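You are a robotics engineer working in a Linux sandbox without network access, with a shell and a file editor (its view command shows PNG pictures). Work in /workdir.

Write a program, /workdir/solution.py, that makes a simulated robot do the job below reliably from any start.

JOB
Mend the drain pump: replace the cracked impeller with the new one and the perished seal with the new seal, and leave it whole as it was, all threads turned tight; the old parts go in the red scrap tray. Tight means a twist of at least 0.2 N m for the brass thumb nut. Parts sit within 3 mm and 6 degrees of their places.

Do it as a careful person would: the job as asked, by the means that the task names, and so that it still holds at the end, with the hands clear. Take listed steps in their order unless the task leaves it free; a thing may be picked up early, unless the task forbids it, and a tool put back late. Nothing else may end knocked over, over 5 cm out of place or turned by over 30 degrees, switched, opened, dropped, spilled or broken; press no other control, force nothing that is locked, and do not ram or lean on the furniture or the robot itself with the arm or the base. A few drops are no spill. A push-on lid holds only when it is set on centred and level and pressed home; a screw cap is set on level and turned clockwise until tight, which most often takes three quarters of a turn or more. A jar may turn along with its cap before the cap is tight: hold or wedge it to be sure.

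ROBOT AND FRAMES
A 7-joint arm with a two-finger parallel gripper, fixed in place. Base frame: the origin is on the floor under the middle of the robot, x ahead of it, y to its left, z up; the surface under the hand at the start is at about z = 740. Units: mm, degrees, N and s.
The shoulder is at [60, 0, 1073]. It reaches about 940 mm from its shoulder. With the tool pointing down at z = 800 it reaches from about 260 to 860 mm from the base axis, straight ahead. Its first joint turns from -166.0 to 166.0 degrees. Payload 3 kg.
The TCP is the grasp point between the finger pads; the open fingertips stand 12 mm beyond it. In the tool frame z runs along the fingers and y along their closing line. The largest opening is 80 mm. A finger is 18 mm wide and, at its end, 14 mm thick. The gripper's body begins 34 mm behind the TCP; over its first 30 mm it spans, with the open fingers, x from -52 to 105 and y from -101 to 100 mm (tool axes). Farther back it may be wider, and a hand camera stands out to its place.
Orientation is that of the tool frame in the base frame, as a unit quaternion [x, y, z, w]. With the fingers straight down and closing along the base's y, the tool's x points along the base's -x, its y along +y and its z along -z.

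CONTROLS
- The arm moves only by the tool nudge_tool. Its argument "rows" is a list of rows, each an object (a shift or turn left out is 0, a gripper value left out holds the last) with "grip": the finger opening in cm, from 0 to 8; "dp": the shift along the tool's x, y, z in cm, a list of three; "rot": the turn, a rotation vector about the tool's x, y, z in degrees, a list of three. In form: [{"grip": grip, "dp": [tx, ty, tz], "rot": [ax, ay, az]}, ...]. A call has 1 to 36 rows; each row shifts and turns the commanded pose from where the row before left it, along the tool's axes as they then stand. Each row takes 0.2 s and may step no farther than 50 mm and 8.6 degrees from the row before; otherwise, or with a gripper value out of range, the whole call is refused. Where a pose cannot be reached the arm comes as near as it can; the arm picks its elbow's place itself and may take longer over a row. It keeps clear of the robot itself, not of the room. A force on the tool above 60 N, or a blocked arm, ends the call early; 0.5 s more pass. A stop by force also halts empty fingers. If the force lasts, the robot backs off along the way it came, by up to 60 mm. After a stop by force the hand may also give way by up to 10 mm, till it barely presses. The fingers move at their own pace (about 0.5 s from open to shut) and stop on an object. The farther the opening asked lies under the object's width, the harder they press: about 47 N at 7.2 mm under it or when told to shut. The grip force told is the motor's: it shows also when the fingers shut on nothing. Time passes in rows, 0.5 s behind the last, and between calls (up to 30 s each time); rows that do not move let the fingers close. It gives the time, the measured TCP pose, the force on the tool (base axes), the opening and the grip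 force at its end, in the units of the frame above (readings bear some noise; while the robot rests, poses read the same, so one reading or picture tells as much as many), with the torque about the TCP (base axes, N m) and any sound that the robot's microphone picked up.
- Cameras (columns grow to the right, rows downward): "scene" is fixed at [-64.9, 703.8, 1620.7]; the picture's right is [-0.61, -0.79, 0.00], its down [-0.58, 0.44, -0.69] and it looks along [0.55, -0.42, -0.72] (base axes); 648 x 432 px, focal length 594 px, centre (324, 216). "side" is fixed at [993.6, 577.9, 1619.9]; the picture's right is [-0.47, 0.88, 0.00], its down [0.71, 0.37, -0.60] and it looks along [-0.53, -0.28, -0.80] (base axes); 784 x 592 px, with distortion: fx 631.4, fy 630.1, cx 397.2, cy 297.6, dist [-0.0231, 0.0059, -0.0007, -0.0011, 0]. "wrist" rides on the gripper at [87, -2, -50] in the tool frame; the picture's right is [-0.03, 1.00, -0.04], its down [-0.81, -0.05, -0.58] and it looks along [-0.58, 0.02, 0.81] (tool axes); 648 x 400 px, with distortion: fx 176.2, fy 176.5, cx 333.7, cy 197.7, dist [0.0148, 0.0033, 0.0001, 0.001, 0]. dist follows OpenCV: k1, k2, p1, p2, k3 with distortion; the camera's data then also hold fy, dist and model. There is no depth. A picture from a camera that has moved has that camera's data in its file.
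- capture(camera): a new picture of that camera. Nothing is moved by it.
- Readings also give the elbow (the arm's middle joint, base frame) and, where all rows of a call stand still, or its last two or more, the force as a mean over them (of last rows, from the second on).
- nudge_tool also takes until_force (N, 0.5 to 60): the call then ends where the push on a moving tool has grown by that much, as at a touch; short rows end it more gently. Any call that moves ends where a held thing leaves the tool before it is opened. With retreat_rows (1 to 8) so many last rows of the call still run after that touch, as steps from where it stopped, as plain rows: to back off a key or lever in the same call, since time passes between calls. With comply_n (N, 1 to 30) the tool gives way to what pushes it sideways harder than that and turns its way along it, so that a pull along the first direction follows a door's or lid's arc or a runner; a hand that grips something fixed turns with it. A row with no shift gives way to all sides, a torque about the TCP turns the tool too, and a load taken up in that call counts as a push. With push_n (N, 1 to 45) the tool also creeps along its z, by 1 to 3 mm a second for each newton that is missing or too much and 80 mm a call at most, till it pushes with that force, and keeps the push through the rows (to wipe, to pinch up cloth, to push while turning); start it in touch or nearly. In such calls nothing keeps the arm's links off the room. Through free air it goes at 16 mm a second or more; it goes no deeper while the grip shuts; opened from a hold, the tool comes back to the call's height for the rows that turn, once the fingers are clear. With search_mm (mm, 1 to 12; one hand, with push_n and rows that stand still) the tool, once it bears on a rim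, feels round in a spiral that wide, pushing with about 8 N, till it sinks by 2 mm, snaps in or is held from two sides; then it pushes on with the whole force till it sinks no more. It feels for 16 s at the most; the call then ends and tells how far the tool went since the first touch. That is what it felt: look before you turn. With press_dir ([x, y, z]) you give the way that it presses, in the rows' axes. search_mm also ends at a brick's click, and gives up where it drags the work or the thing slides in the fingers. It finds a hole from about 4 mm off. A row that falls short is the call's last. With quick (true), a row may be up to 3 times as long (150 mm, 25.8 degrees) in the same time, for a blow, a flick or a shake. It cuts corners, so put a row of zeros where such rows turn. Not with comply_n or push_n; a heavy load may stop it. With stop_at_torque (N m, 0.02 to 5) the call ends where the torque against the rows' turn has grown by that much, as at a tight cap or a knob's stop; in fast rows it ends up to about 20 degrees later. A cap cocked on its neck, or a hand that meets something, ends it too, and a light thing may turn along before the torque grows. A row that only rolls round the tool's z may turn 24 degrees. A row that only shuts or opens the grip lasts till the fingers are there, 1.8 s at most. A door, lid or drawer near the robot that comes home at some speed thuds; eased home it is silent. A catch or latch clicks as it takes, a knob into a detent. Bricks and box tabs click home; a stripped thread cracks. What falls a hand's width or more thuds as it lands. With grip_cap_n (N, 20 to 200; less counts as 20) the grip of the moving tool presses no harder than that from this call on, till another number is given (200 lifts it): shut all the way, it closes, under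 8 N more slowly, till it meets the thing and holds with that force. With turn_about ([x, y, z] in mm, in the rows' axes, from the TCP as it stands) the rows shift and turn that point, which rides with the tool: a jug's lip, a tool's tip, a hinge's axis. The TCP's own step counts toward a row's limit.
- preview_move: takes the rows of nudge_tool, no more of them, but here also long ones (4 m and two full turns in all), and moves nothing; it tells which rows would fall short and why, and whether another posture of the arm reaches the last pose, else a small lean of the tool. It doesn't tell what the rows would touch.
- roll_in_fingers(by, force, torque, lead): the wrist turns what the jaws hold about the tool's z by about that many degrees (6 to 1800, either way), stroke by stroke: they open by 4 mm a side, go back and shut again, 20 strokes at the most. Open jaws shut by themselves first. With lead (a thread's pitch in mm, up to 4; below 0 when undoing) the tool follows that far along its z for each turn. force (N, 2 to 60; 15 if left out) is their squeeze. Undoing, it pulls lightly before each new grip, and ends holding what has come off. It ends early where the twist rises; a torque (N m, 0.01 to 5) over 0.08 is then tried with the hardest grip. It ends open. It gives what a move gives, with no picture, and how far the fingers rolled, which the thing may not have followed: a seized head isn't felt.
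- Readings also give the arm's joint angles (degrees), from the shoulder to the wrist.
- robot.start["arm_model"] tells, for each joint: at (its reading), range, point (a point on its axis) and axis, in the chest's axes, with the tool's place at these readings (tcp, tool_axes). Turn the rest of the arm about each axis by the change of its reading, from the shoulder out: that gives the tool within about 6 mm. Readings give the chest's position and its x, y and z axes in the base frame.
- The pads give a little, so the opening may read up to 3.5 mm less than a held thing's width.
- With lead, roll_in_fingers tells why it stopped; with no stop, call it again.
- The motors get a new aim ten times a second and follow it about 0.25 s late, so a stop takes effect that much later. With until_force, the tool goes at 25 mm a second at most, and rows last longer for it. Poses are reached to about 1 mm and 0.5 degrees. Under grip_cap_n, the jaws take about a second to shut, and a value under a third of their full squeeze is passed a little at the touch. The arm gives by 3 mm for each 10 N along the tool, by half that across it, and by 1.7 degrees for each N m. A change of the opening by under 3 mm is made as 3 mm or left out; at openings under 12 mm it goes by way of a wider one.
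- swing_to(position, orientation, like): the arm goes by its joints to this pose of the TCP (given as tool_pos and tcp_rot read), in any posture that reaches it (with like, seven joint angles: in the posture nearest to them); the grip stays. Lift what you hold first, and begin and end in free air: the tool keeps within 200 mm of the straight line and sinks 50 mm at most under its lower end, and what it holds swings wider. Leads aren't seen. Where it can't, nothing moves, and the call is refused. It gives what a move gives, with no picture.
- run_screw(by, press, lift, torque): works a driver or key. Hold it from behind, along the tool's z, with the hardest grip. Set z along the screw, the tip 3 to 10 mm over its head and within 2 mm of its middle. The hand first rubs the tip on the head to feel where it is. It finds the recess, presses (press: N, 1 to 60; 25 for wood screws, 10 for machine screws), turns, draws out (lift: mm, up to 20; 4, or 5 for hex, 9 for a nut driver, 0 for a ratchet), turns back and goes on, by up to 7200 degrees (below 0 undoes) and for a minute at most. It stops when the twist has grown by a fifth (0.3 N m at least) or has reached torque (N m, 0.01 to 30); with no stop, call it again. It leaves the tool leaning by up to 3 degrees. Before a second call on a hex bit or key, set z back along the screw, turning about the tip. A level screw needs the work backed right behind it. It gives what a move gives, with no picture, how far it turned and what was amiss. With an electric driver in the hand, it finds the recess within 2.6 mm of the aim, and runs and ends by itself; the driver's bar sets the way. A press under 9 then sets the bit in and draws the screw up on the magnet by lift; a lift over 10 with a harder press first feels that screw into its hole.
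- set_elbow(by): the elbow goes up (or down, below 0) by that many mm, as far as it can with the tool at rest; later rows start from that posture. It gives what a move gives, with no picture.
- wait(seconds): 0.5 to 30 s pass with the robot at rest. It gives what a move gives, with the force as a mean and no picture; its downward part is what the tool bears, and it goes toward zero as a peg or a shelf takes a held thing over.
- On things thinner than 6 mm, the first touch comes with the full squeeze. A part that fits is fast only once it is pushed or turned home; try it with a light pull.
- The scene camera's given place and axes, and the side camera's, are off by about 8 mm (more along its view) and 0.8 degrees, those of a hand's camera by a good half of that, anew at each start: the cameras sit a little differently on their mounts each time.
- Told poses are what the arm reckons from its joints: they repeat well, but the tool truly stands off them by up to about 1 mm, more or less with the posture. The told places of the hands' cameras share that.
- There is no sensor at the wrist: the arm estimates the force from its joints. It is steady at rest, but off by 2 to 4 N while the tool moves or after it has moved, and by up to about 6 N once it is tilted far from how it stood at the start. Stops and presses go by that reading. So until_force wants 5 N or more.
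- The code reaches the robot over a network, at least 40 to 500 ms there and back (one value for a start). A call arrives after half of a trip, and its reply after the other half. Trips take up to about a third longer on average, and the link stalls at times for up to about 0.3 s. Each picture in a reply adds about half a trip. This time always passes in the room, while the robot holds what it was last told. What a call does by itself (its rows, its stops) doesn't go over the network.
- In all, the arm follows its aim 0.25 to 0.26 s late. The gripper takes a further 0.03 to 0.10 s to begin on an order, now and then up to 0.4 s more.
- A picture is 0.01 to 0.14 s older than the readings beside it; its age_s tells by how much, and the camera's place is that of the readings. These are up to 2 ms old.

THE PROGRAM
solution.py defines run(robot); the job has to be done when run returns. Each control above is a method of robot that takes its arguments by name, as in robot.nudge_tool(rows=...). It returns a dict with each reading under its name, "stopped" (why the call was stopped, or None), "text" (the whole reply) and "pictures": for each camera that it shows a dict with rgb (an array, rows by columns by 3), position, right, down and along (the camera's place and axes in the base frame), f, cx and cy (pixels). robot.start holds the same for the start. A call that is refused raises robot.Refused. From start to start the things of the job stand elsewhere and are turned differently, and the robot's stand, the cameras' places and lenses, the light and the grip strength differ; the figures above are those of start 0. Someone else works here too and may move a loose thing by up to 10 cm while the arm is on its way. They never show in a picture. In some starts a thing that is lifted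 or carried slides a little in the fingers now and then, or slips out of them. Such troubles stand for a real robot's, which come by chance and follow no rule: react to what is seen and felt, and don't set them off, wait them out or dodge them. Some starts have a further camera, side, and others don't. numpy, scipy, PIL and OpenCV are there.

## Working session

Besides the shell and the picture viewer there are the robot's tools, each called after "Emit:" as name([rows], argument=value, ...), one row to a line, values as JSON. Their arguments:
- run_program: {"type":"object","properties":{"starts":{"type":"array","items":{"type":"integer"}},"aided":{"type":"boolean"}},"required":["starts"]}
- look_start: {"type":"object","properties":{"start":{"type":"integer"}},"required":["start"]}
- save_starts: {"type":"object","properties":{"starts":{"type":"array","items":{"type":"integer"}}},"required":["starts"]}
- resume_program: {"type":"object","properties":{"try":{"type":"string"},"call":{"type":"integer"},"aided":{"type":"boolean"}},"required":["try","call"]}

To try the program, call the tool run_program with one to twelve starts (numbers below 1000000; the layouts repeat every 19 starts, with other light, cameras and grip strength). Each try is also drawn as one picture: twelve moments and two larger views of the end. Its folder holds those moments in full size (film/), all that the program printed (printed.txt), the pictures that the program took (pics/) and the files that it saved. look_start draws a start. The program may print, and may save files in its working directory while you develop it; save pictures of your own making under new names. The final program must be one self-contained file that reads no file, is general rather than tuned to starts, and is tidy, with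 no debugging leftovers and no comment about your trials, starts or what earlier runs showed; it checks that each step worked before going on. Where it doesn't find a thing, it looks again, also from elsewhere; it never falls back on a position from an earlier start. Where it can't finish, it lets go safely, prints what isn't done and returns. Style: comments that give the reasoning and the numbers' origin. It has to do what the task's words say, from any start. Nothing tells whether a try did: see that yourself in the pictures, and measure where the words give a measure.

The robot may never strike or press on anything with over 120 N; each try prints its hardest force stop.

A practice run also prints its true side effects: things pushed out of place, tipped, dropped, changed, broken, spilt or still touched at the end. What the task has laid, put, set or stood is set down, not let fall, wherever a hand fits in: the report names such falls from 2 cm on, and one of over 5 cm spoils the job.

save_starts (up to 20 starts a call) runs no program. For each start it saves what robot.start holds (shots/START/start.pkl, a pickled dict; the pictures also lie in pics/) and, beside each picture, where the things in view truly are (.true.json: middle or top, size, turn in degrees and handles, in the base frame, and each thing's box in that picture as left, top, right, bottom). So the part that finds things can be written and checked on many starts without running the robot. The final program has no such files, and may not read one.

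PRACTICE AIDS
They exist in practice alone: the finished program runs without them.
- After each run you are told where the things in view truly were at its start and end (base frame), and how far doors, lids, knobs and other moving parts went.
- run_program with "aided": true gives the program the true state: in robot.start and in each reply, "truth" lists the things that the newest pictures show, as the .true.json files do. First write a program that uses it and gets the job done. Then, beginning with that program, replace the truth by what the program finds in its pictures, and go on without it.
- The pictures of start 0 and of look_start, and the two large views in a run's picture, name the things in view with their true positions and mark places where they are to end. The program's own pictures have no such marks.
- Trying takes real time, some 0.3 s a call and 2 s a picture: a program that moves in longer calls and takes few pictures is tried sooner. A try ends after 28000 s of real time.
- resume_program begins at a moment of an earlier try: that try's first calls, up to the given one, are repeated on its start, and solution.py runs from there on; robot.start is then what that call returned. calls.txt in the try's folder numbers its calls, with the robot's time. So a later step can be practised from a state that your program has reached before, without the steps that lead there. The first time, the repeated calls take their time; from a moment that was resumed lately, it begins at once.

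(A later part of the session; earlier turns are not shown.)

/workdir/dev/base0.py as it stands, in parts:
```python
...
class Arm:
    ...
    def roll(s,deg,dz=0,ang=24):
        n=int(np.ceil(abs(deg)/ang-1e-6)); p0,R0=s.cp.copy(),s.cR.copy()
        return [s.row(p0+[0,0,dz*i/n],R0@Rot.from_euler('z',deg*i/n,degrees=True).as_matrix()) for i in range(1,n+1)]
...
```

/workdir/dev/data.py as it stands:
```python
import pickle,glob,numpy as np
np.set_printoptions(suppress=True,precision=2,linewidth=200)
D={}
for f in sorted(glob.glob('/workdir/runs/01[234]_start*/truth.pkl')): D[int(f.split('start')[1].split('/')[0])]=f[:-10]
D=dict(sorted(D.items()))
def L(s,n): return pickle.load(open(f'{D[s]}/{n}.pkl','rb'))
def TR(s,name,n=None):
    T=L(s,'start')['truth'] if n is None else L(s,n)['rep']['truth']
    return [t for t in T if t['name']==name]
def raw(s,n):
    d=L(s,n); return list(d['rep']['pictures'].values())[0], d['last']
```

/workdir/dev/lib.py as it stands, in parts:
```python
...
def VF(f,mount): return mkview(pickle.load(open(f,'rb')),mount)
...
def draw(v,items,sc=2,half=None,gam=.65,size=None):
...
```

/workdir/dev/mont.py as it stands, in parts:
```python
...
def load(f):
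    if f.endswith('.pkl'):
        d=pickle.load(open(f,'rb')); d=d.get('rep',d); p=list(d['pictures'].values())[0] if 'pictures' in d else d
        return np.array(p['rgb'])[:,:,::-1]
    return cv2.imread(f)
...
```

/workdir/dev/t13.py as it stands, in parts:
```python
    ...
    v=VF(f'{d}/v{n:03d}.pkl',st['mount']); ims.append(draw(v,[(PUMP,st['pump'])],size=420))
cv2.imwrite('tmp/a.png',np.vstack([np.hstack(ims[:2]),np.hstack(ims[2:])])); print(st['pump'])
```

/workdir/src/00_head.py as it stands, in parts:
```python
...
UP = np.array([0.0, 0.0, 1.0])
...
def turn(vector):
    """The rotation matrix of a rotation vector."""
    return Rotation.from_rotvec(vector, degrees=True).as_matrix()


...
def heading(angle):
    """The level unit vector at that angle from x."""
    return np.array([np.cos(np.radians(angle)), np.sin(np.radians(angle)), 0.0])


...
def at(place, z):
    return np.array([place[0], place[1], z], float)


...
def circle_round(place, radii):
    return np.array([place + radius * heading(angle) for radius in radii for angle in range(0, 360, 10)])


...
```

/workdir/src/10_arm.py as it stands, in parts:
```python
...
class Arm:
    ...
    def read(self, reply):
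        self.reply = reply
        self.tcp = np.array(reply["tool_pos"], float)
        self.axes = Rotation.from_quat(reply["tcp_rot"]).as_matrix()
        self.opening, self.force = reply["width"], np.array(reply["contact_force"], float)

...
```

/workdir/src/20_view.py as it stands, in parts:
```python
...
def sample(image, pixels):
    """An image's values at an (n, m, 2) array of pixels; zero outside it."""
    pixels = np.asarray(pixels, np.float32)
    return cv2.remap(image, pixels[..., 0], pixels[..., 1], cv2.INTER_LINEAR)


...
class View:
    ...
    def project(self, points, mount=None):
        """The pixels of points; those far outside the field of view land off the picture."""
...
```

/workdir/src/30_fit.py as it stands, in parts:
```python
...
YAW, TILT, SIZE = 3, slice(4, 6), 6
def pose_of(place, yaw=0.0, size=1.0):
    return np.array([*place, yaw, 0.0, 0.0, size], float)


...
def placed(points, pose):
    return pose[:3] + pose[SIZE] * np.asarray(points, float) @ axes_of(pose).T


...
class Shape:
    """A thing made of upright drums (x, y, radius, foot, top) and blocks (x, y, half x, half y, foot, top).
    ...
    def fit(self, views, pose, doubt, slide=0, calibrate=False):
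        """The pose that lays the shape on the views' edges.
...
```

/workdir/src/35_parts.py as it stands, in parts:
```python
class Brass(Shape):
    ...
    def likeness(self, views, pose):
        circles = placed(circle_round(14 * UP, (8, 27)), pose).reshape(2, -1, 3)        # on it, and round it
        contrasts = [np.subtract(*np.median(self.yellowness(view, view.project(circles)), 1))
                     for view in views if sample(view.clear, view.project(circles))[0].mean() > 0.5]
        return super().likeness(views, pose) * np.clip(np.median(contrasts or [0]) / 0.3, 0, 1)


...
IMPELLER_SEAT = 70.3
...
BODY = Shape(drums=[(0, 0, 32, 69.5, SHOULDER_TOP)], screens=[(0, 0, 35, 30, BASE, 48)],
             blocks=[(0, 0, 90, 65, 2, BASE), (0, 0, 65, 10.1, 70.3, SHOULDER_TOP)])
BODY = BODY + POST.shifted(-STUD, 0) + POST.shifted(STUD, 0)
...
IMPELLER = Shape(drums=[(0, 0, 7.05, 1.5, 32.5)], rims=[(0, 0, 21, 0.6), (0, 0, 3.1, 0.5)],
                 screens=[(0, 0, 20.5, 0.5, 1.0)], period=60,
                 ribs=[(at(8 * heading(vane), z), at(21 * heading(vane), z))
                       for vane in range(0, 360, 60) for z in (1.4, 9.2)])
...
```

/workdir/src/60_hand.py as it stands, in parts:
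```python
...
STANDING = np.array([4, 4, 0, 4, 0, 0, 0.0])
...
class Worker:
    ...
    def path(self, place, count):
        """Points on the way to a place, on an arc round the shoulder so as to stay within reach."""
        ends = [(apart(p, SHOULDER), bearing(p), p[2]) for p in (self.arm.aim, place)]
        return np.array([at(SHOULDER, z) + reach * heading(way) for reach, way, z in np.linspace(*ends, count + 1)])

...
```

View /workdir/runs/055_start103/film.png

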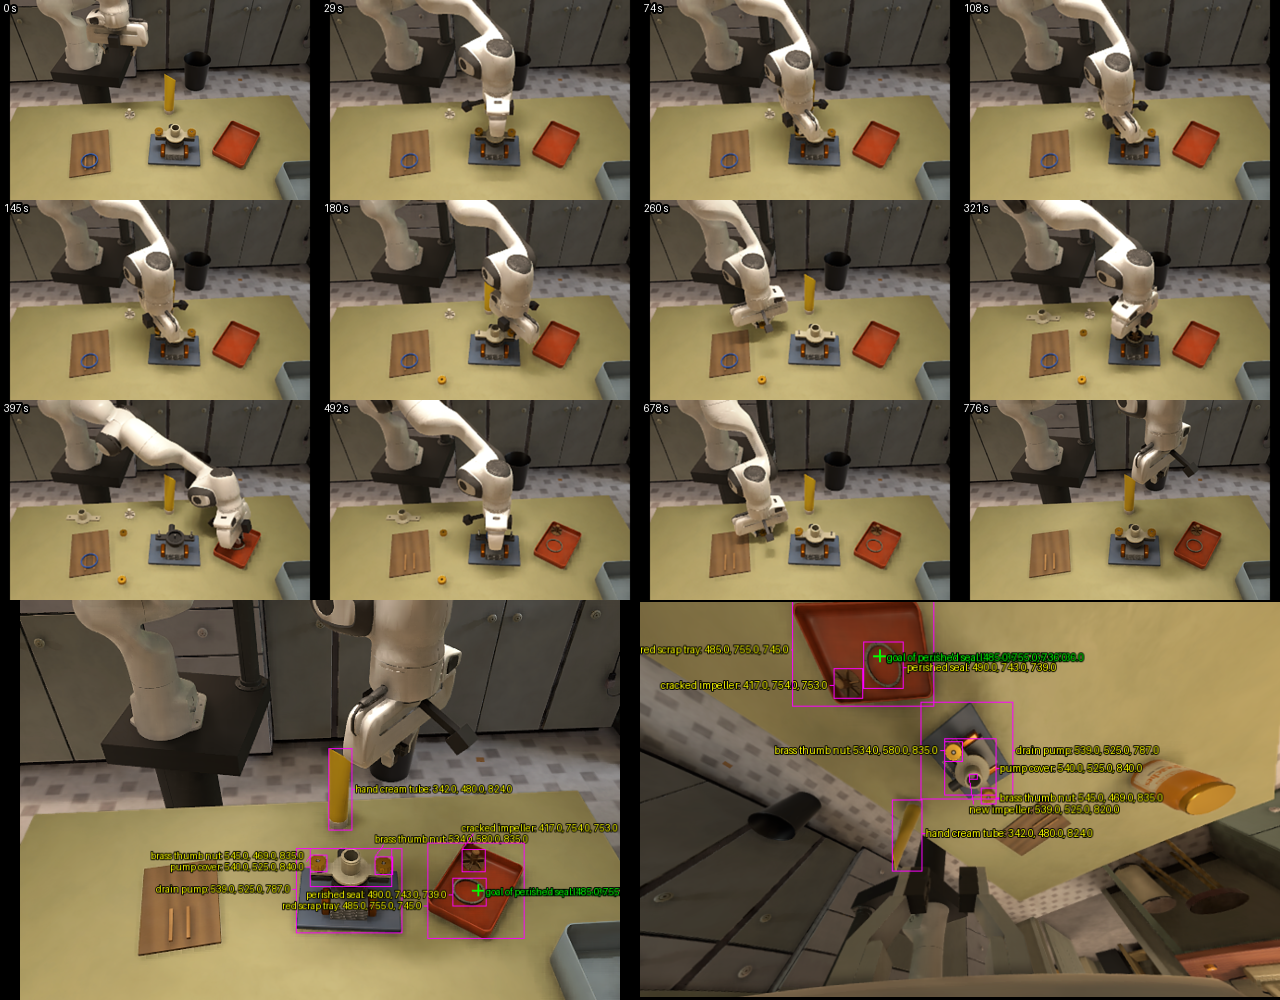

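View /workdir/runs/055_start108/film.png

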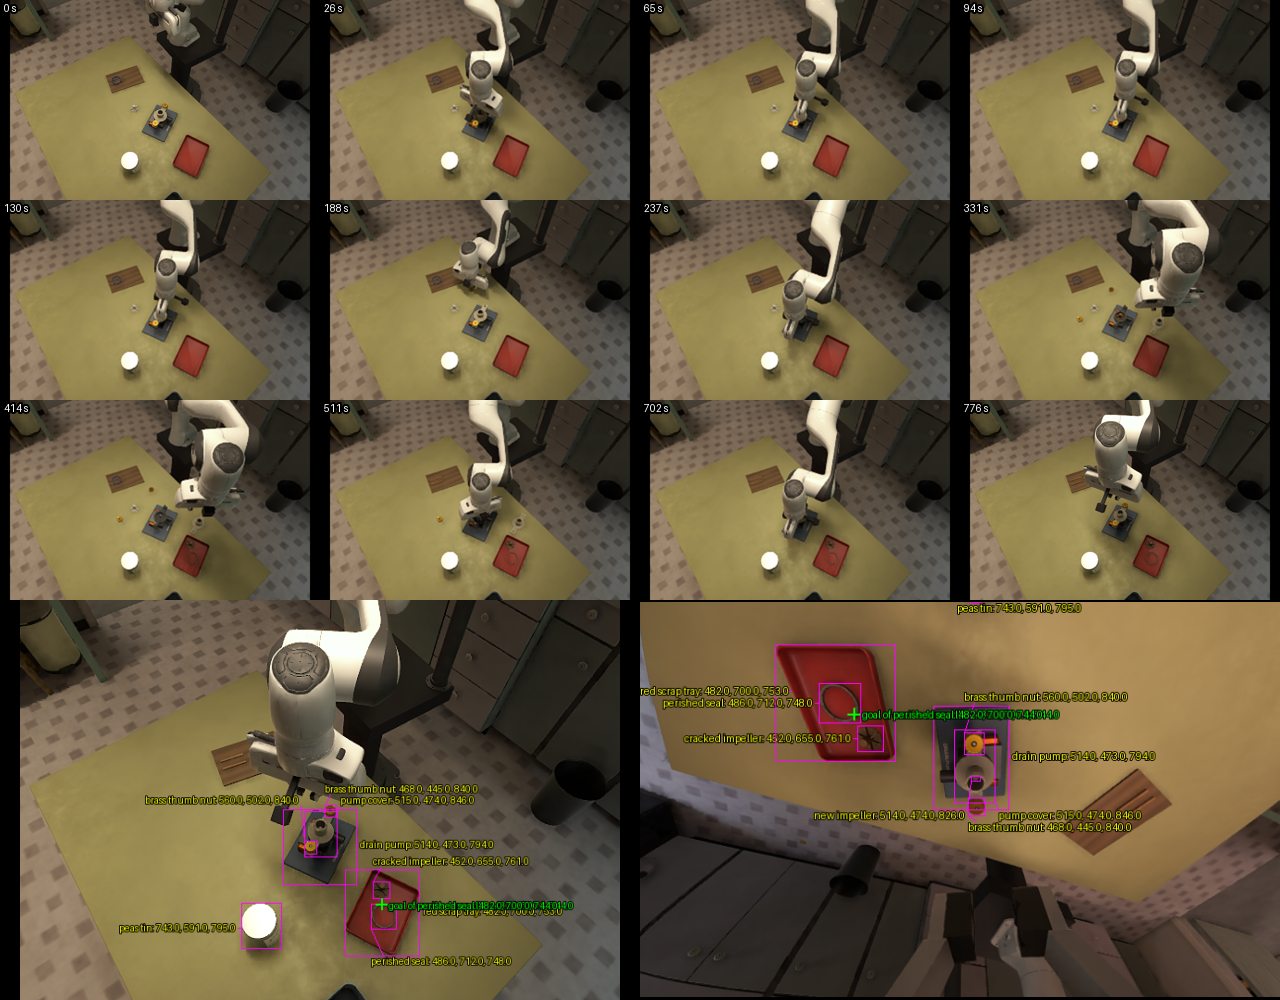

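View /workdir/runs/055_start110/film.png

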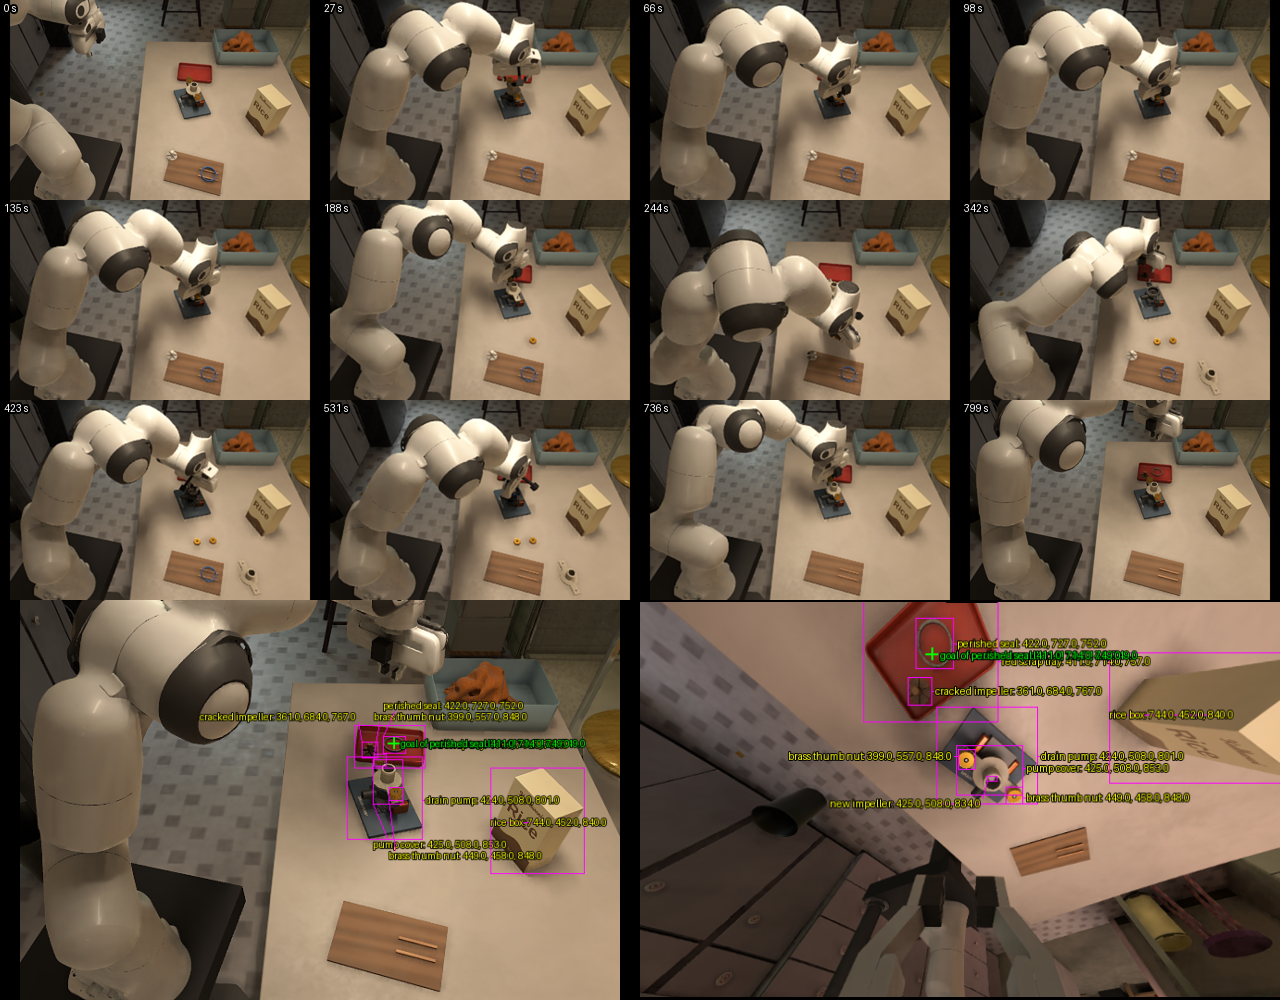

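```bash
cd /workdir && cp solution.py bak/final_055.py && cat dev/logger.py && cat dev/lg.sh && cat dev/mkres.py && cat dev/x2.py && ls runs/052_start61 | head -30
```

```text
# ---- dev logger (not part of the final program)
import pickle as _pk, traceback as _tb, functools as _ft
np.set_printoptions(suppress=True,precision=2,linewidth=250,legacy='1.25')
_G=dict(f=None,d=0,n=0,pic=0,t=0,truth=None,w=None)
def _log(*a):
    _G['f'].write(' '*_G['d']+' '.join(str(x) for x in a)+'\n'); _G['f'].flush()
def _fmt(x):
    if isinstance(x,Part): return x.name
    if isinstance(x,View): return 'view'
    if isinstance(x,(tuple,list)): return '('+','.join(_fmt(y) for y in x)+')' if not(len(x) and isinstance(x[0],View)) else f'{len(x)}v'
    if isinstance(x,(float,np.floating)): return f'{x:.2f}'
    if isinstance(x,np.ndarray): return str(x) if x.ndim==1 else 'M'
    if callable(x) or isinstance(x,Plan): return '.'
    return str(x)
def _wrap(cls,name,enter=True):
    f=getattr(cls,name)
    @_ft.wraps(f)
    def g(self,*a,**k):
        if isinstance(self,Worker): _G['w']=self
        if enter: _log('>',name,*map(_fmt,a))
        _G['d']+=1
        try: r=f(self,*a,**k)
        except Exception as e: _G['d']-=1; _log('!',name,repr(e)); raise
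        _G['d']-=1
        if name=='likeness': _log('L',_fmt(a[0]),_fmt(a[1]),_fmt(r))
        elif r is not None and not isinstance(r,View): _log('<',name,_fmt(r))
        if name=='measure_pump': _log('PUMP',self.pump,'mount',self.mount)
        if name=='take_hold' and r: _log('in_hand',_fmt(self.held.in_hand))
        if name in('take_stock','open_pump','scrap_old_parts','fit_impeller','fit_seal','fit_cover','close_pump'): _state(self,name)
        return r
    setattr(cls,name,g)
def _state(w,name):
    b=w.bench
    _pk.dump(dict(call=_G['n'],mount=w.mount,table=w.table,pump=w.pump,tray=tuple(w.tray),board=w.board and tuple(w.board),bench={k:v for k,v in vars(b).items() if k!='plan'},plan=vars(b.plan),poses=[p.pose for p in w.parts],marks=[p.mark for p in w.parts]),open(f'state_{name}.pkl','wb')); _log('STATE',name,'call',_G['n'])
for _n in [n for c in (Worker,Mender) for n,v in vars(c).items() if callable(v) and not n.startswith('_')]:
    if _n not in('move','path','glide','rise','look','on_pump','lying','held_pose','seat_of','lean_at','lookouts','guesses','stands','rows_gliding','bare_room','is_home','grip_line','jaws_on','travel','check_hold','let_go','see_held','name_parts','follow_pump','hover','is_on_base','pump_patch','follow_stud','gather'): _wrap(Mender,_n,_n not in('best_yaw','stroke'))
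_wrap(Shape,'likeness',False)
class _Spy:
    def __init__(s,r): s.r=r; s.start=r.start; s.Refused=r.Refused; s.last=r.start
    def __getattr__(s,name):
        def call(**k):
            r=getattr(s.r,name)(**k); _G['n']+=1
            if name=='capture':
                _G['pic']+=1; w=_G['w']
                _pk.dump(dict(rep=r,last={a:b for a,b in s.last.items() if a!='pictures'},mount=w.mount.copy(),pump=w.pump),open(f"v{_G['pic']:03d}.pkl",'wb'))
                p=s.last['tool_pos']
                _log(f"#{_G['n']} v{_G['pic']:03d}",*[f"T:{t['name'].split()[0][0]}-{t['name'].split()[-1]}{[round(x,1) for x in t['centre'][:2]+t['foot_top_z']]}y{t['yaw']:.0f}t{t.get('tilt')}".replace(' ','') for t in r.get('truth') or [] if 'foot_top_z' in t and 'centre' in t and apart(t['centre'],p)<70 and p[2]<1000])
                if w.held:
                    key=w.held.name.replace('cover','pump cover'); c=[t for t in r.get('truth') or [] if key in t['name'] and apart(t['centre'],p)<45]
                    if c:
                        t=min(c,key=lambda t:apart(t['centre'],p)); e=(np.array(t['centre'])-p)@w.arm.axes+(0,0,w.held.height/2)-w.held.in_hand[0]
                        _log('SLID' if np.linalg.norm(e)>3.2 or t.get('tilt',0)>3 else 'H',w.held.name[:7].replace(' ','-')+str(e.round().astype(int)).replace(' ',',')+f"t{t.get('tilt')}")
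            else:
                s.last=r; o={a:b for a,b in k.items() if a!='rows'}; R=Rotation.from_matrix(Rotation.from_quat(r['tcp_rot']).as_matrix()@np.diag([-1.,1,-1])).as_euler('xyz',degrees=True).round(1)
                _log(f"#{_G['n']} t{r['time']} n{len(k.get('rows',[]))}",o or '',r['tool_pos'],R,'F',r['contact_force'],'Tz',r['torque'][2],'w',r['width'],'g',r['gripper_force'],'q',r['joint angles'][2],r['joint angles'][6],('STOP '+r['stopped'][8:18]+' '+next((b for a,b in (("row's line",'touch'),('torque grew','torque'),('left the tool','LEFT'),('sank and bears','sank')) if a in r['stopped']),r['stopped'][18:120])) if r['stopped'] else '',*[f'{a}={b}' for a,b in r.items() if 'sound' in a or 'heard' in a or 'short' in a])
            return r
        return call
_run=run
def run(robot):
    _G.update(f=open('log.txt','w'),d=0,n=0,pic=0)
    try: _run(_Spy(robot))
    except Exception: _log(_tb.format_exc()); print(_tb.format_exc()[-150:])
#!/bin/bash
# lg.sh RUN START [from-regex [n]] : compact log
f=/workdir/runs/$(printf %03d $((10#$1)))_start$2/log.txt
sed -e 's/^ *//' $f | awk -v p="${3:-.}" '$0~p{on=1} on' | grep -v -e '^> take_hold' -e '^< take_hold True' -e '^< best_yaw' -e '^> bring' -e '^> take_out' -e '^< feel_down' -e '^> map_bench' | sed -E -e 's/ +/ /g; s/\[ /[/g; s/, /,/g; s/ 0\. 0\. [01]\.[0-9]* *\]/]/; s/ q .*(STOP)/ \1/; s/ q -?[0-9.]+ -?[0-9.]+//' -e "s/\{'until_force': *([0-9]+)[.0]*\}/u\1/" | { [ -z "$T" ] && sed -E 's/ T:[^ ]*//g' || cat; } | head -${4:-40} | cut -c1-${W:-170}
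"""mkres.py RUNDIR STATE EXPFILE: builds solution.py = src + logger + saved state + experiment (def exp(w,robot))"""
import sys,pickle,base64,zlib,glob
d,st,exp=sys.argv[1:4]
blob=base64.b64encode(zlib.compress(open(f'{d}/state_{st}.pkl','rb').read())).decode()
src=''.join(open(f).read() for f in sorted(glob.glob('/workdir/src/*.py'))+['/workdir/dev/logger.py'])
src+=f'''
import base64,zlib
def boot(robot):
    s=_pk.loads(zlib.decompress(base64.b64decode("{blob}"))); w=Mender(robot); _G['w']=w
    w.mount[:]=s['mount']; w.table=s['table']; w.pump=s['pump']; w.tray=Patch(*s['tray']); w.board=s['board'] and Patch(*s['board']); w.name_parts(w.pump[SIZE])
    w.bench=Bench.__new__(Bench); vars(w.bench).update(s['bench']); w.bench.plan=Plan.__new__(Plan); vars(w.bench.plan).update(s['plan'])
    for p,q,m in zip(w.parts if {int(d.split('/')[-1][:3])}>33 else [w.parts[i] for i in (0,1,2,3,5,4,6)],s['poses'],s.get('marks',[0.]*7)): p.pose=q; p.mark=m
    w.pump_shape=PUMP if "{st}"=="take_stock" else BODY
    return w
def say(w,tag,*names):
    r=w.arm.reply; o=[]
    if names: o=[f"{{t['name'][:9]}}{{[int(x) for x in t['centre'][:2]+t['foot_top_z']]}}t{{t.get('tilt')}}".replace(' ','') for t in w.robot.capture(camera='wrist').get('truth') or [] if any(n in t['name'] for n in names)]
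    print(tag,*r['tool_pos'],'F',*[round(x) for x in r['contact_force']],'w',r['width'],'g',round(r['gripper_force']),(r['stopped'] or '')[17:34],*o)
def run(robot):
    _G.update(f=open('log.txt','w'),d=0,n=0,pic=0); robot=_Spy(robot)
    try: exp(boot(robot),robot)
    except Exception: _log(_tb.format_exc()); print(_tb.format_exc()[-150:])
'''+open(exp).read()
open('/workdir/solution.py','w').write(src)
def exp(w,robot):
    arm=w.arm; S=w.pump[SIZE]; w.pump_shape=BODY
    w.nuts[0].pose=pose_of((594,81,w.table),0,S); w.nuts[1].pose=pose_of((655,71,w.table),0,S)
    w.cover.pose=pose_of((733.2,-70.1,w.table),85.3,S)
    say(w,'start','cover')
    f=w.stand_up
    def g(top): f(top); say(w,'stood','cover')
    w.stand_up=g
    w.bring(w.cover,w.park); say(w,'parked','cover')
calls.txt
film
film.png
log.txt
pics
printed.txt
solution.py
state_close_pump.pkl
state_fit_cover.pkl
state_fit_impeller.pkl
state_fit_seal.pkl
state_open_pump.pkl
state_scrap_old_parts.pkl
state_take_stock.pkl
v001.pkl
v002.pkl
v003.pkl
v004.pkl
v005.pkl
v006.pkl
v007.pkl
v008.pkl
v009.pkl
v010.pkl
v011.pkl
v012.pkl
v013.pkl
v014.pkl
v015.pkl
v016.pkl
```

```bash
cd /workdir && T=1 W=200 dev/lg.sh 52 61 '> fetch new impeller' 60
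```

```text
> fetch new impeller
> seek new impeller
> ease_arm
#183 t382.8 n20 [391.9,57.1,803.3] [0.2 0.1 19.7] F [-1.8,1.6,-1.2] Tz 0.22 w 79.9 g 0.1 
#184 t384.1 n2 [391.9,57.2,802.2] [0.2 0.1 19.7] F [-2.6,2.1,-1.2] Tz 0.35 w 50.0 g 0.1 
#185 v022 T:n-impeller[392.0,58.0,732.0,765.0]y120t0
> spot new impeller [392.09 57.37 732.93 -0.27] 1v
L 1v [393.28 58.23 731.59 -0.79] 0.30
L 1v [393.28 58.23 731.59 -0.79] 0.30
< spot [393.28 58.23 731.59 -0.79]
> pick_up new impeller
#186 t385.6 n2 [392.0,57.2,802.2] [0.2 0.1 19.7] F [-2.6,2.1,-1.2] Tz 0.33 w 25.9 g 0.1 
> settle [393.28 58.23 792.7 ] M 0.50
#187 t386.5 n1 [392.9,58.6,792.9] [0.2 0.1 19.7] F [0.0,2.8,0.7] Tz 0.23 w 25.9 g 0.0 
#188 t387.8 n3 [393.1,58.5,792.4] [-0.1 -0.1 19.7] F [-2.0,1.6,0.1] Tz 0.19 w 25.9 g 0.1 
> feel_down 762.70
#189 t390.8 n12 u6 [393.0,58.8,762.6] [-0.1 -0.1 19.7] F [-1.4,2.0,0.0] Tz 0.2 w 25.9 g 0.1 
#190 t392.1 n2 [393.0,58.7,762.7] [-0.1 -0.1 19.7] F [-1.4,2.4,0.3] Tz 0.22 w 12.4 g 64.4 
in_hand ([-0.05 -0. 31.11],-20.55)
#191 t393.8 n5 [393.0,58.8,787.7] [-0.1 -0.1 19.7] F [-0.9,2.6,-1.9] Tz -0.05 w 12.4 g 64.3 
> fit_impeller
> slip_on 88.00 45.14 14.99 12
> line_up 88.00 45.14
#192 t397.6 n15 [654.1,185.1,859.6] [0.3 0. 45. ] F [-1.9,0.1,-1.3] Tz 0.37 w 12.4 g 64.1 
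#193 v023 T:d-pump[654.0,185.0,732.0,837.0]y-95t0 T:n-impeller[653.0,185.0,829.0,863.0]y145t0
H new-imp[,1,,1,-1]t0
L 1v [654.06 184.91 731.59 84.6] 0.40
L 1v [652.18 183.14 830.95 26.17 0.92 -0.72 0.96] 0.31
> settle [654.13 184.78 853.19] M 0.25
#194 t398.9 n1 [654.2,184.6,853.8] [0.3 0. 45. ] F [-1.6,0.8,0.0] Tz 0.31 w 12.4 g 64.2 
< line_up 830.20
> feel_down 826.20
#195 t400.5 n11 u5 [654.9,185.3,844.5] [0.3 0. 45. ] F [1.0,1.2,-4.3] Tz 0.25 w 12.4 g 64.4 STOP in row 5: touch
< slip_on 830.20
#196 t401.6 n2 [654.7,185.3,846.8] [0.3 0. 45. ] F [-2.1,1.3,-3.1] Tz 0.07 w 12.4 g 63.8 
> wring 830.50 20
#197 t402.8 n3 [654.5,184.9,843.5] [0.2 -0.2 9.8] F [0.8,3.2,1.4] Tz 0.15 w 12.4 g 63.8 
#198 t404.3 n4 [654.4,185.6,837.7] [0. 0. 80.] F [-0.4,1.8,3.8] Tz 0.27 w 12.4 g 63.6 
#199 t405.8 n4 [655.0,184.7,833.3] [-0. -0.2 10.3] F [-1.1,1.6,2.0] Tz 0.22 w 12.4 g 64.4 
#200 t407.2 n4 [654.6,185.8,829.7] [-0.2 -0.1 80.5] F [-5.2,4.8,5.9] Tz 0.2 w 12.4 g 63.6 
#201 t408.7 n4 [654.9,185.6,829.7] [-0.2 -0.3 45.2] F [2.7,0.9,-4.4] Tz 0.2 w 12.4 g 63.9 
#202 t410.4 n2 [654.9,185.6,829.7] [-0.2 -0.2 45.2] F [-2.2,1.0,-0.8] Tz 0.18 w 26.2 g 0.1 
> proud new impeller
#203 t411.4 n2 [654.0,185.2,859.2] [-0.2 -0.2 45.2] F [0.1,2.1,-3.2] Tz 0.0 w 26.2 g 0.1 
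#204 t412.7 n2 [653.9,185.3,859.3] [-0.2 -0.2 45.2] F [0.1,2.3,-3.1] Tz 0.01 w 0.0 g 45.4 
> feel_down 839.00
#205 t414.9 n8 u6 [654.0,184.9,845.0] [-0.2 -0.2 45.2] F [-1.9,0.1,0.0] Tz 0.22 w 0.0 g 45.0 STOP in row 8: touch
#206 t415.7 n1 [654.0,184.7,851.1] [-0.2 -0.3 45.2] F [-0.4,3.1,-1.7] Tz 0.03 w 0.0 g 45.7 
< proud 0.00
#207 t416.6 n1 [653.8,185.1,871.0] [0.2 0.3 45.2] F [-1.1,1.7,-2.2] Tz 0.14 w 0.0 g 44.7 
STATE fit_impeller call 207
> fetch new seal
> seek new seal
> ease_arm
#208 t420.5 n16 [546.6,-155.5,791.8] [-0.2 -0.1 -13. ] F [-0.8,0.3,-0.2] Tz 0.29 w 0.0 g 45.2 
#209 t422.0 n2 [546.7,-155.1,791.9] [-0.2 -0.1 -13. ] F [-1.1,0.1,-0.7] Tz 0.33 w 65.1 g 0.1 
#210 v024 T:n-seal[547.0,-155.0,744.0,751.0]y-103t0 T:s-board[499.0,-144.0,732.0,744.0]y-103t0
> spot new seal [547.14 -155.27 744.58 -0.] 1v
L 1v [546.6 -155.24 744.6 -0.] 0.26
L 1v [546.6 -155.24 744.6 -0.] 0.26
```

```bash
cd /workdir && cat > dev/t20.py <<'E'
import glob,re
def wrap(a,p): return (a+p/2)%p-p/2
for f in sorted(glob.glob('runs/04[2356]_*/log.txt')+glob.glob('runs/052_*/log.txt')):
    L=open(f).read()
    if '> fetch new impeller' not in L or 'STATE fit_impeller' not in L: continue
    a=L[L.index('> fetch new impeller'):L.index('STATE fit_impeller')]; b=L[L.index('STATE fit_impeller'):]
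    ih=re.findall(r'in_hand \(.*,([-\d.]+)\)',a)
    pre=a[:a.index('in_hand')]; post=a[a.index('in_hand'):]
    ty=lambda s:[float(x) for x in re.findall(r'T:n-impeller\[[^\]]*\]y(-?\d+)',s)]
    hy=lambda s:[float(x.split()[-1]) for x in re.findall(r'\] \[([^\]]*)\] F',s)]
    try:
        t0=ty(pre)[-1]; h0=hy(pre)[-1]
        i=post.index('T:n-impeller'); t1=ty(post)[0]; h1=hy(post[:i])[-1]
        h2=hy(post)[-1]; t2=ty(b)[0]; py=float(re.findall(r'T:d-pump\[[^\]]*\]y(-?\d+)',b)[0])
        seen=re.findall(r'L 1v \[([^\]]*)\]',post)[1].split()[3]
        print(f[5:-8],len(ih),'est-true %.0f'%wrap(float(ih[0])+h0-t0,60),'rel0 %.0f rel1 %.0f rel2 %.0f'%(wrap(t0-h0,60),wrap(t1-h1,60),wrap(t2-h2,60)),'seen-true %.0f'%wrap(float(seen)-t1,60),'final %.0f'%wrap(t2-py,60),'strokes',post.count(' n4 '))
    except Exception as e: print(f,e)
E
python3 dev/t20.py
```

```text
042_start27 1 est-true 0 rel0 19 rel1 19 rel2 15 seen-true 4 final -5 strokes 5
042_start28 1 est-true -1 rel0 -4 rel1 -4 rel2 -8 seen-true 1 final -4 strokes 4
042_start29 3 est-true -1 rel0 21 rel1 -25 rel2 25 seen-true -21 final -1 strokes 2
042_start30 1 est-true 0 rel0 11 rel1 12 rel2 19 seen-true 2 final 8 strokes 5
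042_start31 1 est-true 0 rel0 -14 rel1 -14 rel2 -14 seen-true 1 final 0 strokes 6
042_start32 1 est-true -1 rel0 -19 rel1 -20 rel2 -19 seen-true -2 final 0 strokes 6
042_start33 1 est-true 0 rel0 -13 rel1 -13 rel2 -13 seen-true 1 final 0 strokes 1
042_start34 1 est-true -1 rel0 22 rel1 21 rel2 23 seen-true -3 final 3 strokes 2
042_start35 1 est-true -1 rel0 30 rel1 -30 rel2 -30 seen-true -2 final 2 strokes 1
042_start36 1 est-true -1 rel0 15 rel1 15 rel2 14 seen-true -1 final 1 strokes 0
042_start37 1 est-true -1 rel0 6 rel1 7 rel2 7 seen-true -2 final 1 strokes 2
042_start38 1 est-true -1 rel0 -11 rel1 -11 rel2 -8 seen-true 1 final 3 strokes 6
043_start32 1 est-true -0 rel0 -19 rel1 -20 rel2 -19 seen-true -1 final 0 strokes 5
043_start35 1 est-true -2 rel0 -30 rel1 -30 rel2 -29 seen-true -2 final 3 strokes 2
043_start39 2 est-true -1 rel0 -28 rel1 -29 rel2 27 seen-true -3 final -3 strokes 2
043_start40 1 est-true 0 rel0 -1 rel1 -1 rel2 8 seen-true 3 final 9 strokes 8
043_start41 1 est-true -1 rel0 -18 rel1 -18 rel2 -18 seen-true -3 final 1 strokes 5
043_start42 1 est-true 0 rel0 -20 rel1 -20 rel2 -20 seen-true 2 final 0 strokes 1
043_start43 1 est-true 1 rel0 -5 rel1 -4 rel2 -5 seen-true 3 final -1 strokes 4
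043_start44 1 est-true 1 rel0 -18 rel1 -18 rel2 -24 seen-true 0 final -7 strokes 4
043_start45 1 est-true 0 rel0 -7 rel1 -8 rel2 -7 seen-true 3 final 0 strokes 5
043_start46 2 est-true 0 rel0 26 rel1 14 rel2 -28 seen-true 13 final 10 strokes 8
043_start48 1 est-true -0 rel0 21 rel1 20 rel2 16 seen-true -2 final -4 strokes 4
045_start47 1 est-true -0 rel0 -4 rel1 -4 rel2 -5 seen-true 3 final -1 strokes 4
045_start49 1 est-true -1 rel0 11 rel1 11 rel2 11 seen-true -2 final 1 strokes 2
045_start50 1 est-true -0 rel0 -14 rel1 -15 rel2 -14 seen-true -3 final 0 strokes 5
045_start51 1 est-true -1 rel0 -19 rel1 -19 rel2 -20 seen-true -1 final 0 strokes 2
045_start52 1 est-true 1 rel0 -14 rel1 -14 rel2 -24 seen-true 2 final -11 strokes 4
045_start53 1 est-true 1 rel0 -24 rel1 -24 rel2 -24 seen-true 2 final -1 strokes 1
045_start54 1 est-true -1 rel0 -30 rel1 30 rel2 21 seen-true -1 final -8 strokes 8
045_start55 1 est-true -1 rel0 15 rel1 15 rel2 14 seen-true -1 final 1 strokes 4
045_start56 1 est-true 0 rel0 7 rel1 7 rel2 10 seen-true -3 final 3 strokes 7
045_start57 1 est-true -0 rel0 -11 rel1 -11 rel2 -8 seen-true 3 final 4 strokes 2
045_start58 2 est-true -1 rel0 -28 rel1 -28 rel2 14 seen-true -1 final -17 strokes 3
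052_start59 1 est-true -1 rel0 20 rel1 20 rel2 8 seen-true -0 final -11 strokes 3
052_start60 1 est-true -1 rel0 -18 rel1 -19 rel2 -19 seen-true 0 final 0 strokes 7
052_start61 1 est-true -1 rel0 -20 rel1 -20 rel2 -20 seen-true 1 final 0 strokes 4
052_start62 1 est-true 1 rel0 -5 rel1 -4 rel2 -6 seen-true 3 final -2 strokes 3
052_start63 1 est-true -1 rel0 -18 rel1 -18 rel2 -18 seen-true -0 final 1 strokes 0
052_start65 1 est-true 0 rel0 20 rel1 20 rel2 21 seen-true -2 final 1 strokes 4
052_start66 1 est-true -2 rel0 -4 rel1 -4 rel2 -5 seen-true -3 final 1 strokes 6
052_start67 1 est-true -1 rel0 21 rel1 20 rel2 -19 seen-true -1 final 21 strokes 8
052_start68 1 est-true -0 rel0 12 rel1 11 rel2 8 seen-true -2 final -3 strokes 6
052_start69 1 est-true -0 rel0 -14 rel1 -15 rel2 -18 seen-true 1 final -4 strokes 6
052_start70 1 est-true -1 rel0 -18 rel1 -18 rel2 -18 seen-true -3 final 1 strokes 8
```

```bash
cd /workdir && cat dev/lib.py | head -40; cat > dev/t21.py <<'E'
import sys,glob,re,pickle,time
sys.path.insert(0,'dev')
from lib import *
for f in sorted(glob.glob('runs/04[235]_*/log.txt')+glob.glob('runs/052_*/log.txt')):
    L=open(f).read()
    if 'STATE fit_seal' not in L: continue
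    a=L[L.index('STATE fit_impeller'):]
    a=a[:a.index('STATE fit_seal')]
    old=L[L.index('> take_off cracked'):]
    out=[]
    for v,y in re.findall(r'(v\d\d\d) T:d-pump.*T:c-impeller\[[^\]]*\]y(-?\d+)',old)[:1]+re.findall(r'(v\d\d\d) T:d-pump.*T:n-impeller\[[^\]]*\]y(-?\d+)',a)[:3]:
        d=pickle.load(open(f[:-7]+v+'.pkl','rb')); view=VF(f[:-7]+v+'.pkl',d['mount']); P=d['pump']
        pose=pose_of(placed((0,0,IMPELLER_SEAT),P),P[YAW],P[SIZE])
        s=np.array([IMPELLER.likeness([view],pose+by*(np.arange(7)==YAW)) for by in range(-30,30)])
        by=s.argmax()-30
        out.append('%3.0f(%.2f/%.2f)'%(wrap(P[YAW]+by-float(y),60),s.max(),np.median(s)))
    print(f[5:-8],*out)
E
python3 dev/t21.py
```

```text
import sys,glob,time; sys.path.insert(0,'/workdir/dev')
from data import *
from mont import load,mont
for _f in sorted(glob.glob('/workdir/src/*.py')): exec(compile(open(_f).read(),_f,'exec'))
def mkview(d,mount):
    pic=list(d['rep']['pictures'].values())[0]; l=d['last']
    v=View(pic,np.array(l['tool_pos'],float),Rotation.from_quat(l['tcp_rot']).as_matrix(),l['width'],mount); v.rgb=pic['rgb']; v.truth=d['rep'].get('truth'); return v
def V(s,n,mount): return mkview(L(s,n),mount)
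def VF(f,mount): return mkview(pickle.load(open(f,'rb')),mount)
def tpose(s):
    t=TR(s,'drain pump')[0]; return pose_of([*t['centre'][:2],t['foot_top_z'][0]],t['yaw'],t['size'][0]/180)
def draw(v,items,sc=2,half=None,gam=.65,size=None):
    px=[sh.outline(v,p)[1] for sh,p in items]; A=np.vstack(px)
    if not len(A): A=np.array([[324,200.]])
    c=(A.min(0)+A.max(0))/2; h=int(half or max(A.max(0)-A.min(0))*.56+8)
    if size: sc=size/2/h
    M=np.array([[sc,0,-sc*(c[0]-h)],[0,sc,-sc*(c[1]-h)]])
    im=cv2.warpAffine((255*(v.rgb[:,:,::-1]/255.)**gam).astype(np.uint8),M,(int(round(2*h*sc)),)*2,flags=cv2.INTER_CUBIC)
    for P,col in zip(px,[(0,255,0),(255,0,255),(0,255,255),(255,255,0)]*3):
        for p in P: cv2.circle(im,tuple(np.round((M@[*p,1])*8).astype(int)),8,col,-1,cv2.LINE_AA,3)
    return im
042_start27   1(0.30/0.23)   1(0.25/0.20)   1(0.26/0.20)  15(0.24/0.19)
042_start28  -0(0.28/0.24)   6(0.09/0.06)   4(0.09/0.06)  18(0.20/0.17)
042_start29  -1(0.26/0.22)  -3(0.17/0.14)  -2(0.14/0.11) -19(0.23/0.19)
042_start30   1(0.24/0.19)  -0(0.16/0.13)  -2(0.17/0.14)  11(0.23/0.20)
042_start31  -1(0.22/0.19)   2(0.20/0.16)   2(0.20/0.17)  12(0.17/0.14)
042_start32  -2(0.26/0.20)   9(0.20/0.17)   8(0.20/0.15)  10(0.21/0.18)
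042_start33   1(0.29/0.24)  -0(0.25/0.19)  -3(0.24/0.20)  -9(0.20/0.15)
042_start34   2(0.28/0.23)  -1(0.29/0.23)  -1(0.27/0.24)  -5(0.20/0.15)
042_start36   2(0.29/0.23)   4(0.19/0.15)   0(0.19/0.16)  11(0.20/0.17)
042_start37  -0(0.29/0.25)  -0(0.19/0.15)  -4(0.15/0.12)  16(0.20/0.17)
042_start38   1(0.27/0.23)  -2(0.15/0.12)  22(0.16/0.13)  14(0.18/0.16)
043_start32   0(0.27/0.20)   4(0.23/0.16)   4(0.23/0.17) -14(0.22/0.19)
043_start35 -10(0.14/0.13)  10(0.10/0.07)   9(0.05/0.04) -29(0.18/0.16)
043_start39  -1(0.23/0.20)  -2(0.18/0.13)  -1(0.16/0.12) -16(0.23/0.20)
043_start40  -4(0.28/0.24)   2(0.23/0.21)  11(0.23/0.20) -11(0.24/0.22)
043_start41  -1(0.25/0.21) -14(0.11/0.07) -14(0.07/0.06) -20(0.19/0.17)
043_start42   2(0.30/0.23)  -0(0.25/0.15)  -1(0.24/0.15)  19(0.19/0.15)
043_start43  -1(0.26/0.20)  10(0.17/0.15)   1(0.17/0.15) -19(0.21/0.18)
043_start44  -2(0.22/0.19)  -0(0.14/0.11)   6(0.12/0.10)  16(0.21/0.19)
043_start45   1(0.25/0.20)  -0(0.23/0.15)  -1(0.22/0.16)  -8(0.20/0.17)
043_start46  -2(0.29/0.24)  -1(0.25/0.20)  -0(0.22/0.18)  14(0.20/0.17)
043_start48   0(0.23/0.18)   2(0.12/0.10) -18(0.14/0.12)  -7(0.16/0.15)
045_start47 -11(0.22/0.20)  -6(0.17/0.14)  -8(0.17/0.14)   8(0.20/0.18)
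045_start49   4(0.23/0.21)  -2(0.20/0.16)  -2(0.20/0.16) -10(0.20/0.17)
045_start50   4(0.17/0.15)  -0(0.20/0.15)   1(0.21/0.15)  16(0.19/0.16)
045_start51  -7(0.29/0.23)  11(0.21/0.19)  -3(0.19/0.17)   9(0.21/0.18)
045_start52   1(0.29/0.23)   1(0.16/0.11)   1(0.14/0.11) -13(0.20/0.18)
045_start53  -9(0.30/0.24)  -1(0.25/0.17)   2(0.22/0.15)   2(0.26/0.20)
045_start54   2(0.25/0.21)  -2(0.21/0.17)  -2(0.20/0.15)  -1(0.26/0.23)
045_start55   3(0.28/0.21)   0(0.20/0.15)   0(0.16/0.12)  17(0.20/0.18)
045_start56  -0(0.28/0.24)   1(0.20/0.16)  -0(0.18/0.15)  16(0.21/0.18)
045_start57  -2(0.25/0.22)   0(0.15/0.12)  14(0.14/0.12)  15(0.19/0.16)
045_start58  -4(0.26/0.24)   7(0.20/0.16)   5(0.20/0.17) -25(0.21/0.19)
052_start59   0(0.24/0.20)   7(0.23/0.19)   4(0.23/0.18) -10(0.19/0.17)
052_start60  14(0.28/0.26)   1(0.26/0.21)   1(0.25/0.20)   1(0.27/0.25)
052_start61  -1(0.28/0.22)  -0(0.12/0.08)  -0(0.11/0.06) -13(0.21/0.17)
052_start62  -6(0.23/0.21)   0(0.19/0.16)  -2(0.18/0.15)  -9(0.24/0.21)
052_start63  -0(0.28/0.23)  -1(0.27/0.22)  -0(0.28/0.22)   8(0.24/0.21)
052_start65  -1(0.30/0.26)   3(0.22/0.19)   1(0.22/0.18) -10(0.28/0.25)
052_start66   1(0.27/0.24)   1(0.15/0.12)  -4(0.16/0.13) -12(0.22/0.19)
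052_start67   4(0.23/0.20)   4(0.26/0.22)   2(0.24/0.20)  -3(0.24/0.20)
052_start68   0(0.25/0.21) -23(0.13/0.11)  -0(0.14/0.12)  -8(0.17/0.15)
052_start69   2(0.25/0.22)   5(0.22/0.17)   7(0.23/0.17)  16(0.18/0.15)
052_start70  -2(0.27/0.22)  -1(0.21/0.17)  -5(0.21/0.15)  18(0.24/0.20)
```

```bash
cd /workdir && cat > dev/t21.py <<'E'
import sys,glob,re,pickle,time
sys.path.insert(0,'dev')
from lib import *
D=[]
for f in sorted(glob.glob('runs/04[235]_*/log.txt')+glob.glob('runs/052_*/log.txt')):
    L=open(f).read()
    if 'STATE fit_seal' not in L: continue
    a=L[L.index('STATE fit_impeller'):]
    a=a[:a.index('STATE fit_seal')]
    old=L[L.index('> take_off cracked'):]
    row=[]
    for v,y in re.findall(r'(v\d\d\d) T:d-pump.*T:c-impeller\[[^\]]*\]y(-?\d+)',old)[:1]+re.findall(r'(v\d\d\d) T:d-pump.*T:n-impeller\[[^\]]*\]y(-?\d+)',a)[1:3]:
        d=pickle.load(open(f[:-7]+v+'.pkl','rb')); view=VF(f[:-7]+v+'.pkl',d['mount']); P=d['pump']
        row.append((view,pose_of(placed((0,0,IMPELLER_SEAT),P),float(y),P[SIZE])))
    D.append(row)
    if len(D)==4: break
S=Shape(ribs=[(at(8*heading(v),9.2),at(21*heading(v),9.2)) for v in range(0,360,60)])
cv2.imwrite('tmp/a.png',np.vstack([np.hstack([draw(r[i][0],[(S,r[i][1])],size=260,half=60) for r in D]) for i in range(3)]))
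E
python3 dev/t21.py
```

```text
(no output)
```

View /workdir/tmp/a.png

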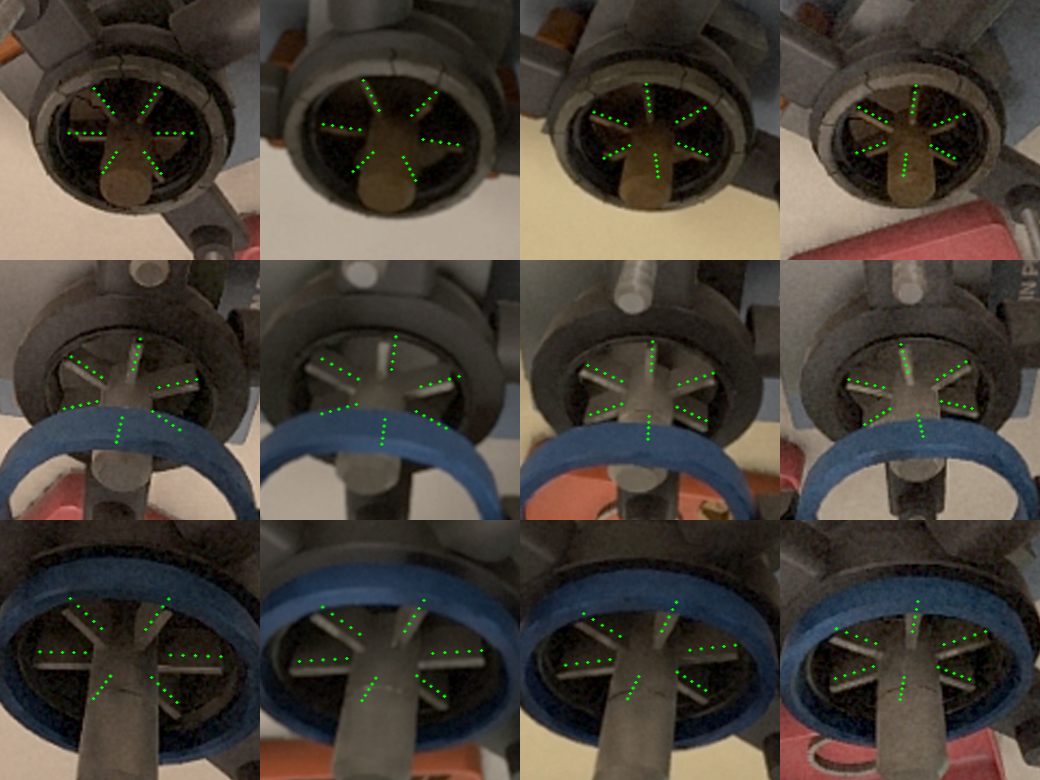

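```bash
cd /workdir; cat > dev/t22.py <<'E'
import sys,glob,re,pickle,time
sys.path.insert(0,'dev')
from lib import *
def vane_turn(view,pose,z):
    tops=circle_round(z*UP,(12,14,16,18))[::6]
    def light(by):
        p=tops@turn(-by*UP)
        return np.mean(sample(view.tones,view.project(placed(p,pose))[:,None])[...,0])
    s=np.array([light(b) for b in range(-30,30)])
    r=s-0.5*(np.roll(s,12)+np.roll(s,-12))
    return s.argmax()-30, ndimage.gaussian_filter1d(r,2,mode='wrap').argmax()-30
R={}
for f in sorted(glob.glob('runs/04[235]_*/log.txt')+glob.glob('runs/052_*/log.txt')):
    L=open(f).read()
    if 'STATE fit_seal' not in L: continue
    a=L[L.index('STATE fit_impeller'):]
    a=a[:a.index('STATE fit_seal')]
    old=L[L.index('> take_off cracked'):]
    for i,(v,y) in enumerate(re.findall(r'(v\d\d\d) T:d-pump.*T:c-impeller\[[^\]]*\]y(-?\d+)',old)[:1]+re.findall(r'(v\d\d\d) T:d-pump.*T:n-impeller\[[^\]]*\]y(-?\d+)',a)[1:3]):
        d=pickle.load(open(f[:-7]+v+'.pkl','rb')); view=VF(f[:-7]+v+'.pkl',d['mount']); P=BODY.fit([view],d['pump'],STANDING,slide=6)
        pose=pose_of(placed((0,0,IMPELLER_SEAT),P),float(y),P[SIZE])
        for z in (10,11,12): R.setdefault((i,z),[]).append(vane_turn(view,pose,z))
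for k,v in sorted(R.items()):
    v=np.abs(v); print(k,len(v),'>2:',(v>2).sum(0),'>4:',(v>4).sum(0),'max',v.max(0))
E
python3 dev/t22.py
```

```text
(0, 10) 44 >2: [17 15] >4: [7 2] max [12 13]
(0, 11) 44 >2: [0 0] >4: [0 0] max [2 2]
(0, 12) 44 >2: [0 0] >4: [0 0] max [2 1]
(1, 10) 44 >2: [23 20] >4: [13 13] max [ 7 14]
(1, 11) 44 >2: [3 3] >4: [1 1] max [ 5 11]
(1, 12) 44 >2: [1 1] >4: [0 0] max [4 3]
(2, 10) 44 >2: [42 40] >4: [40 39] max [20 20]
(2, 11) 44 >2: [10  6] >4: [3 2] max [ 8 14]
(2, 12) 44 >2: [1 1] >4: [1 1] max [7 8]
```

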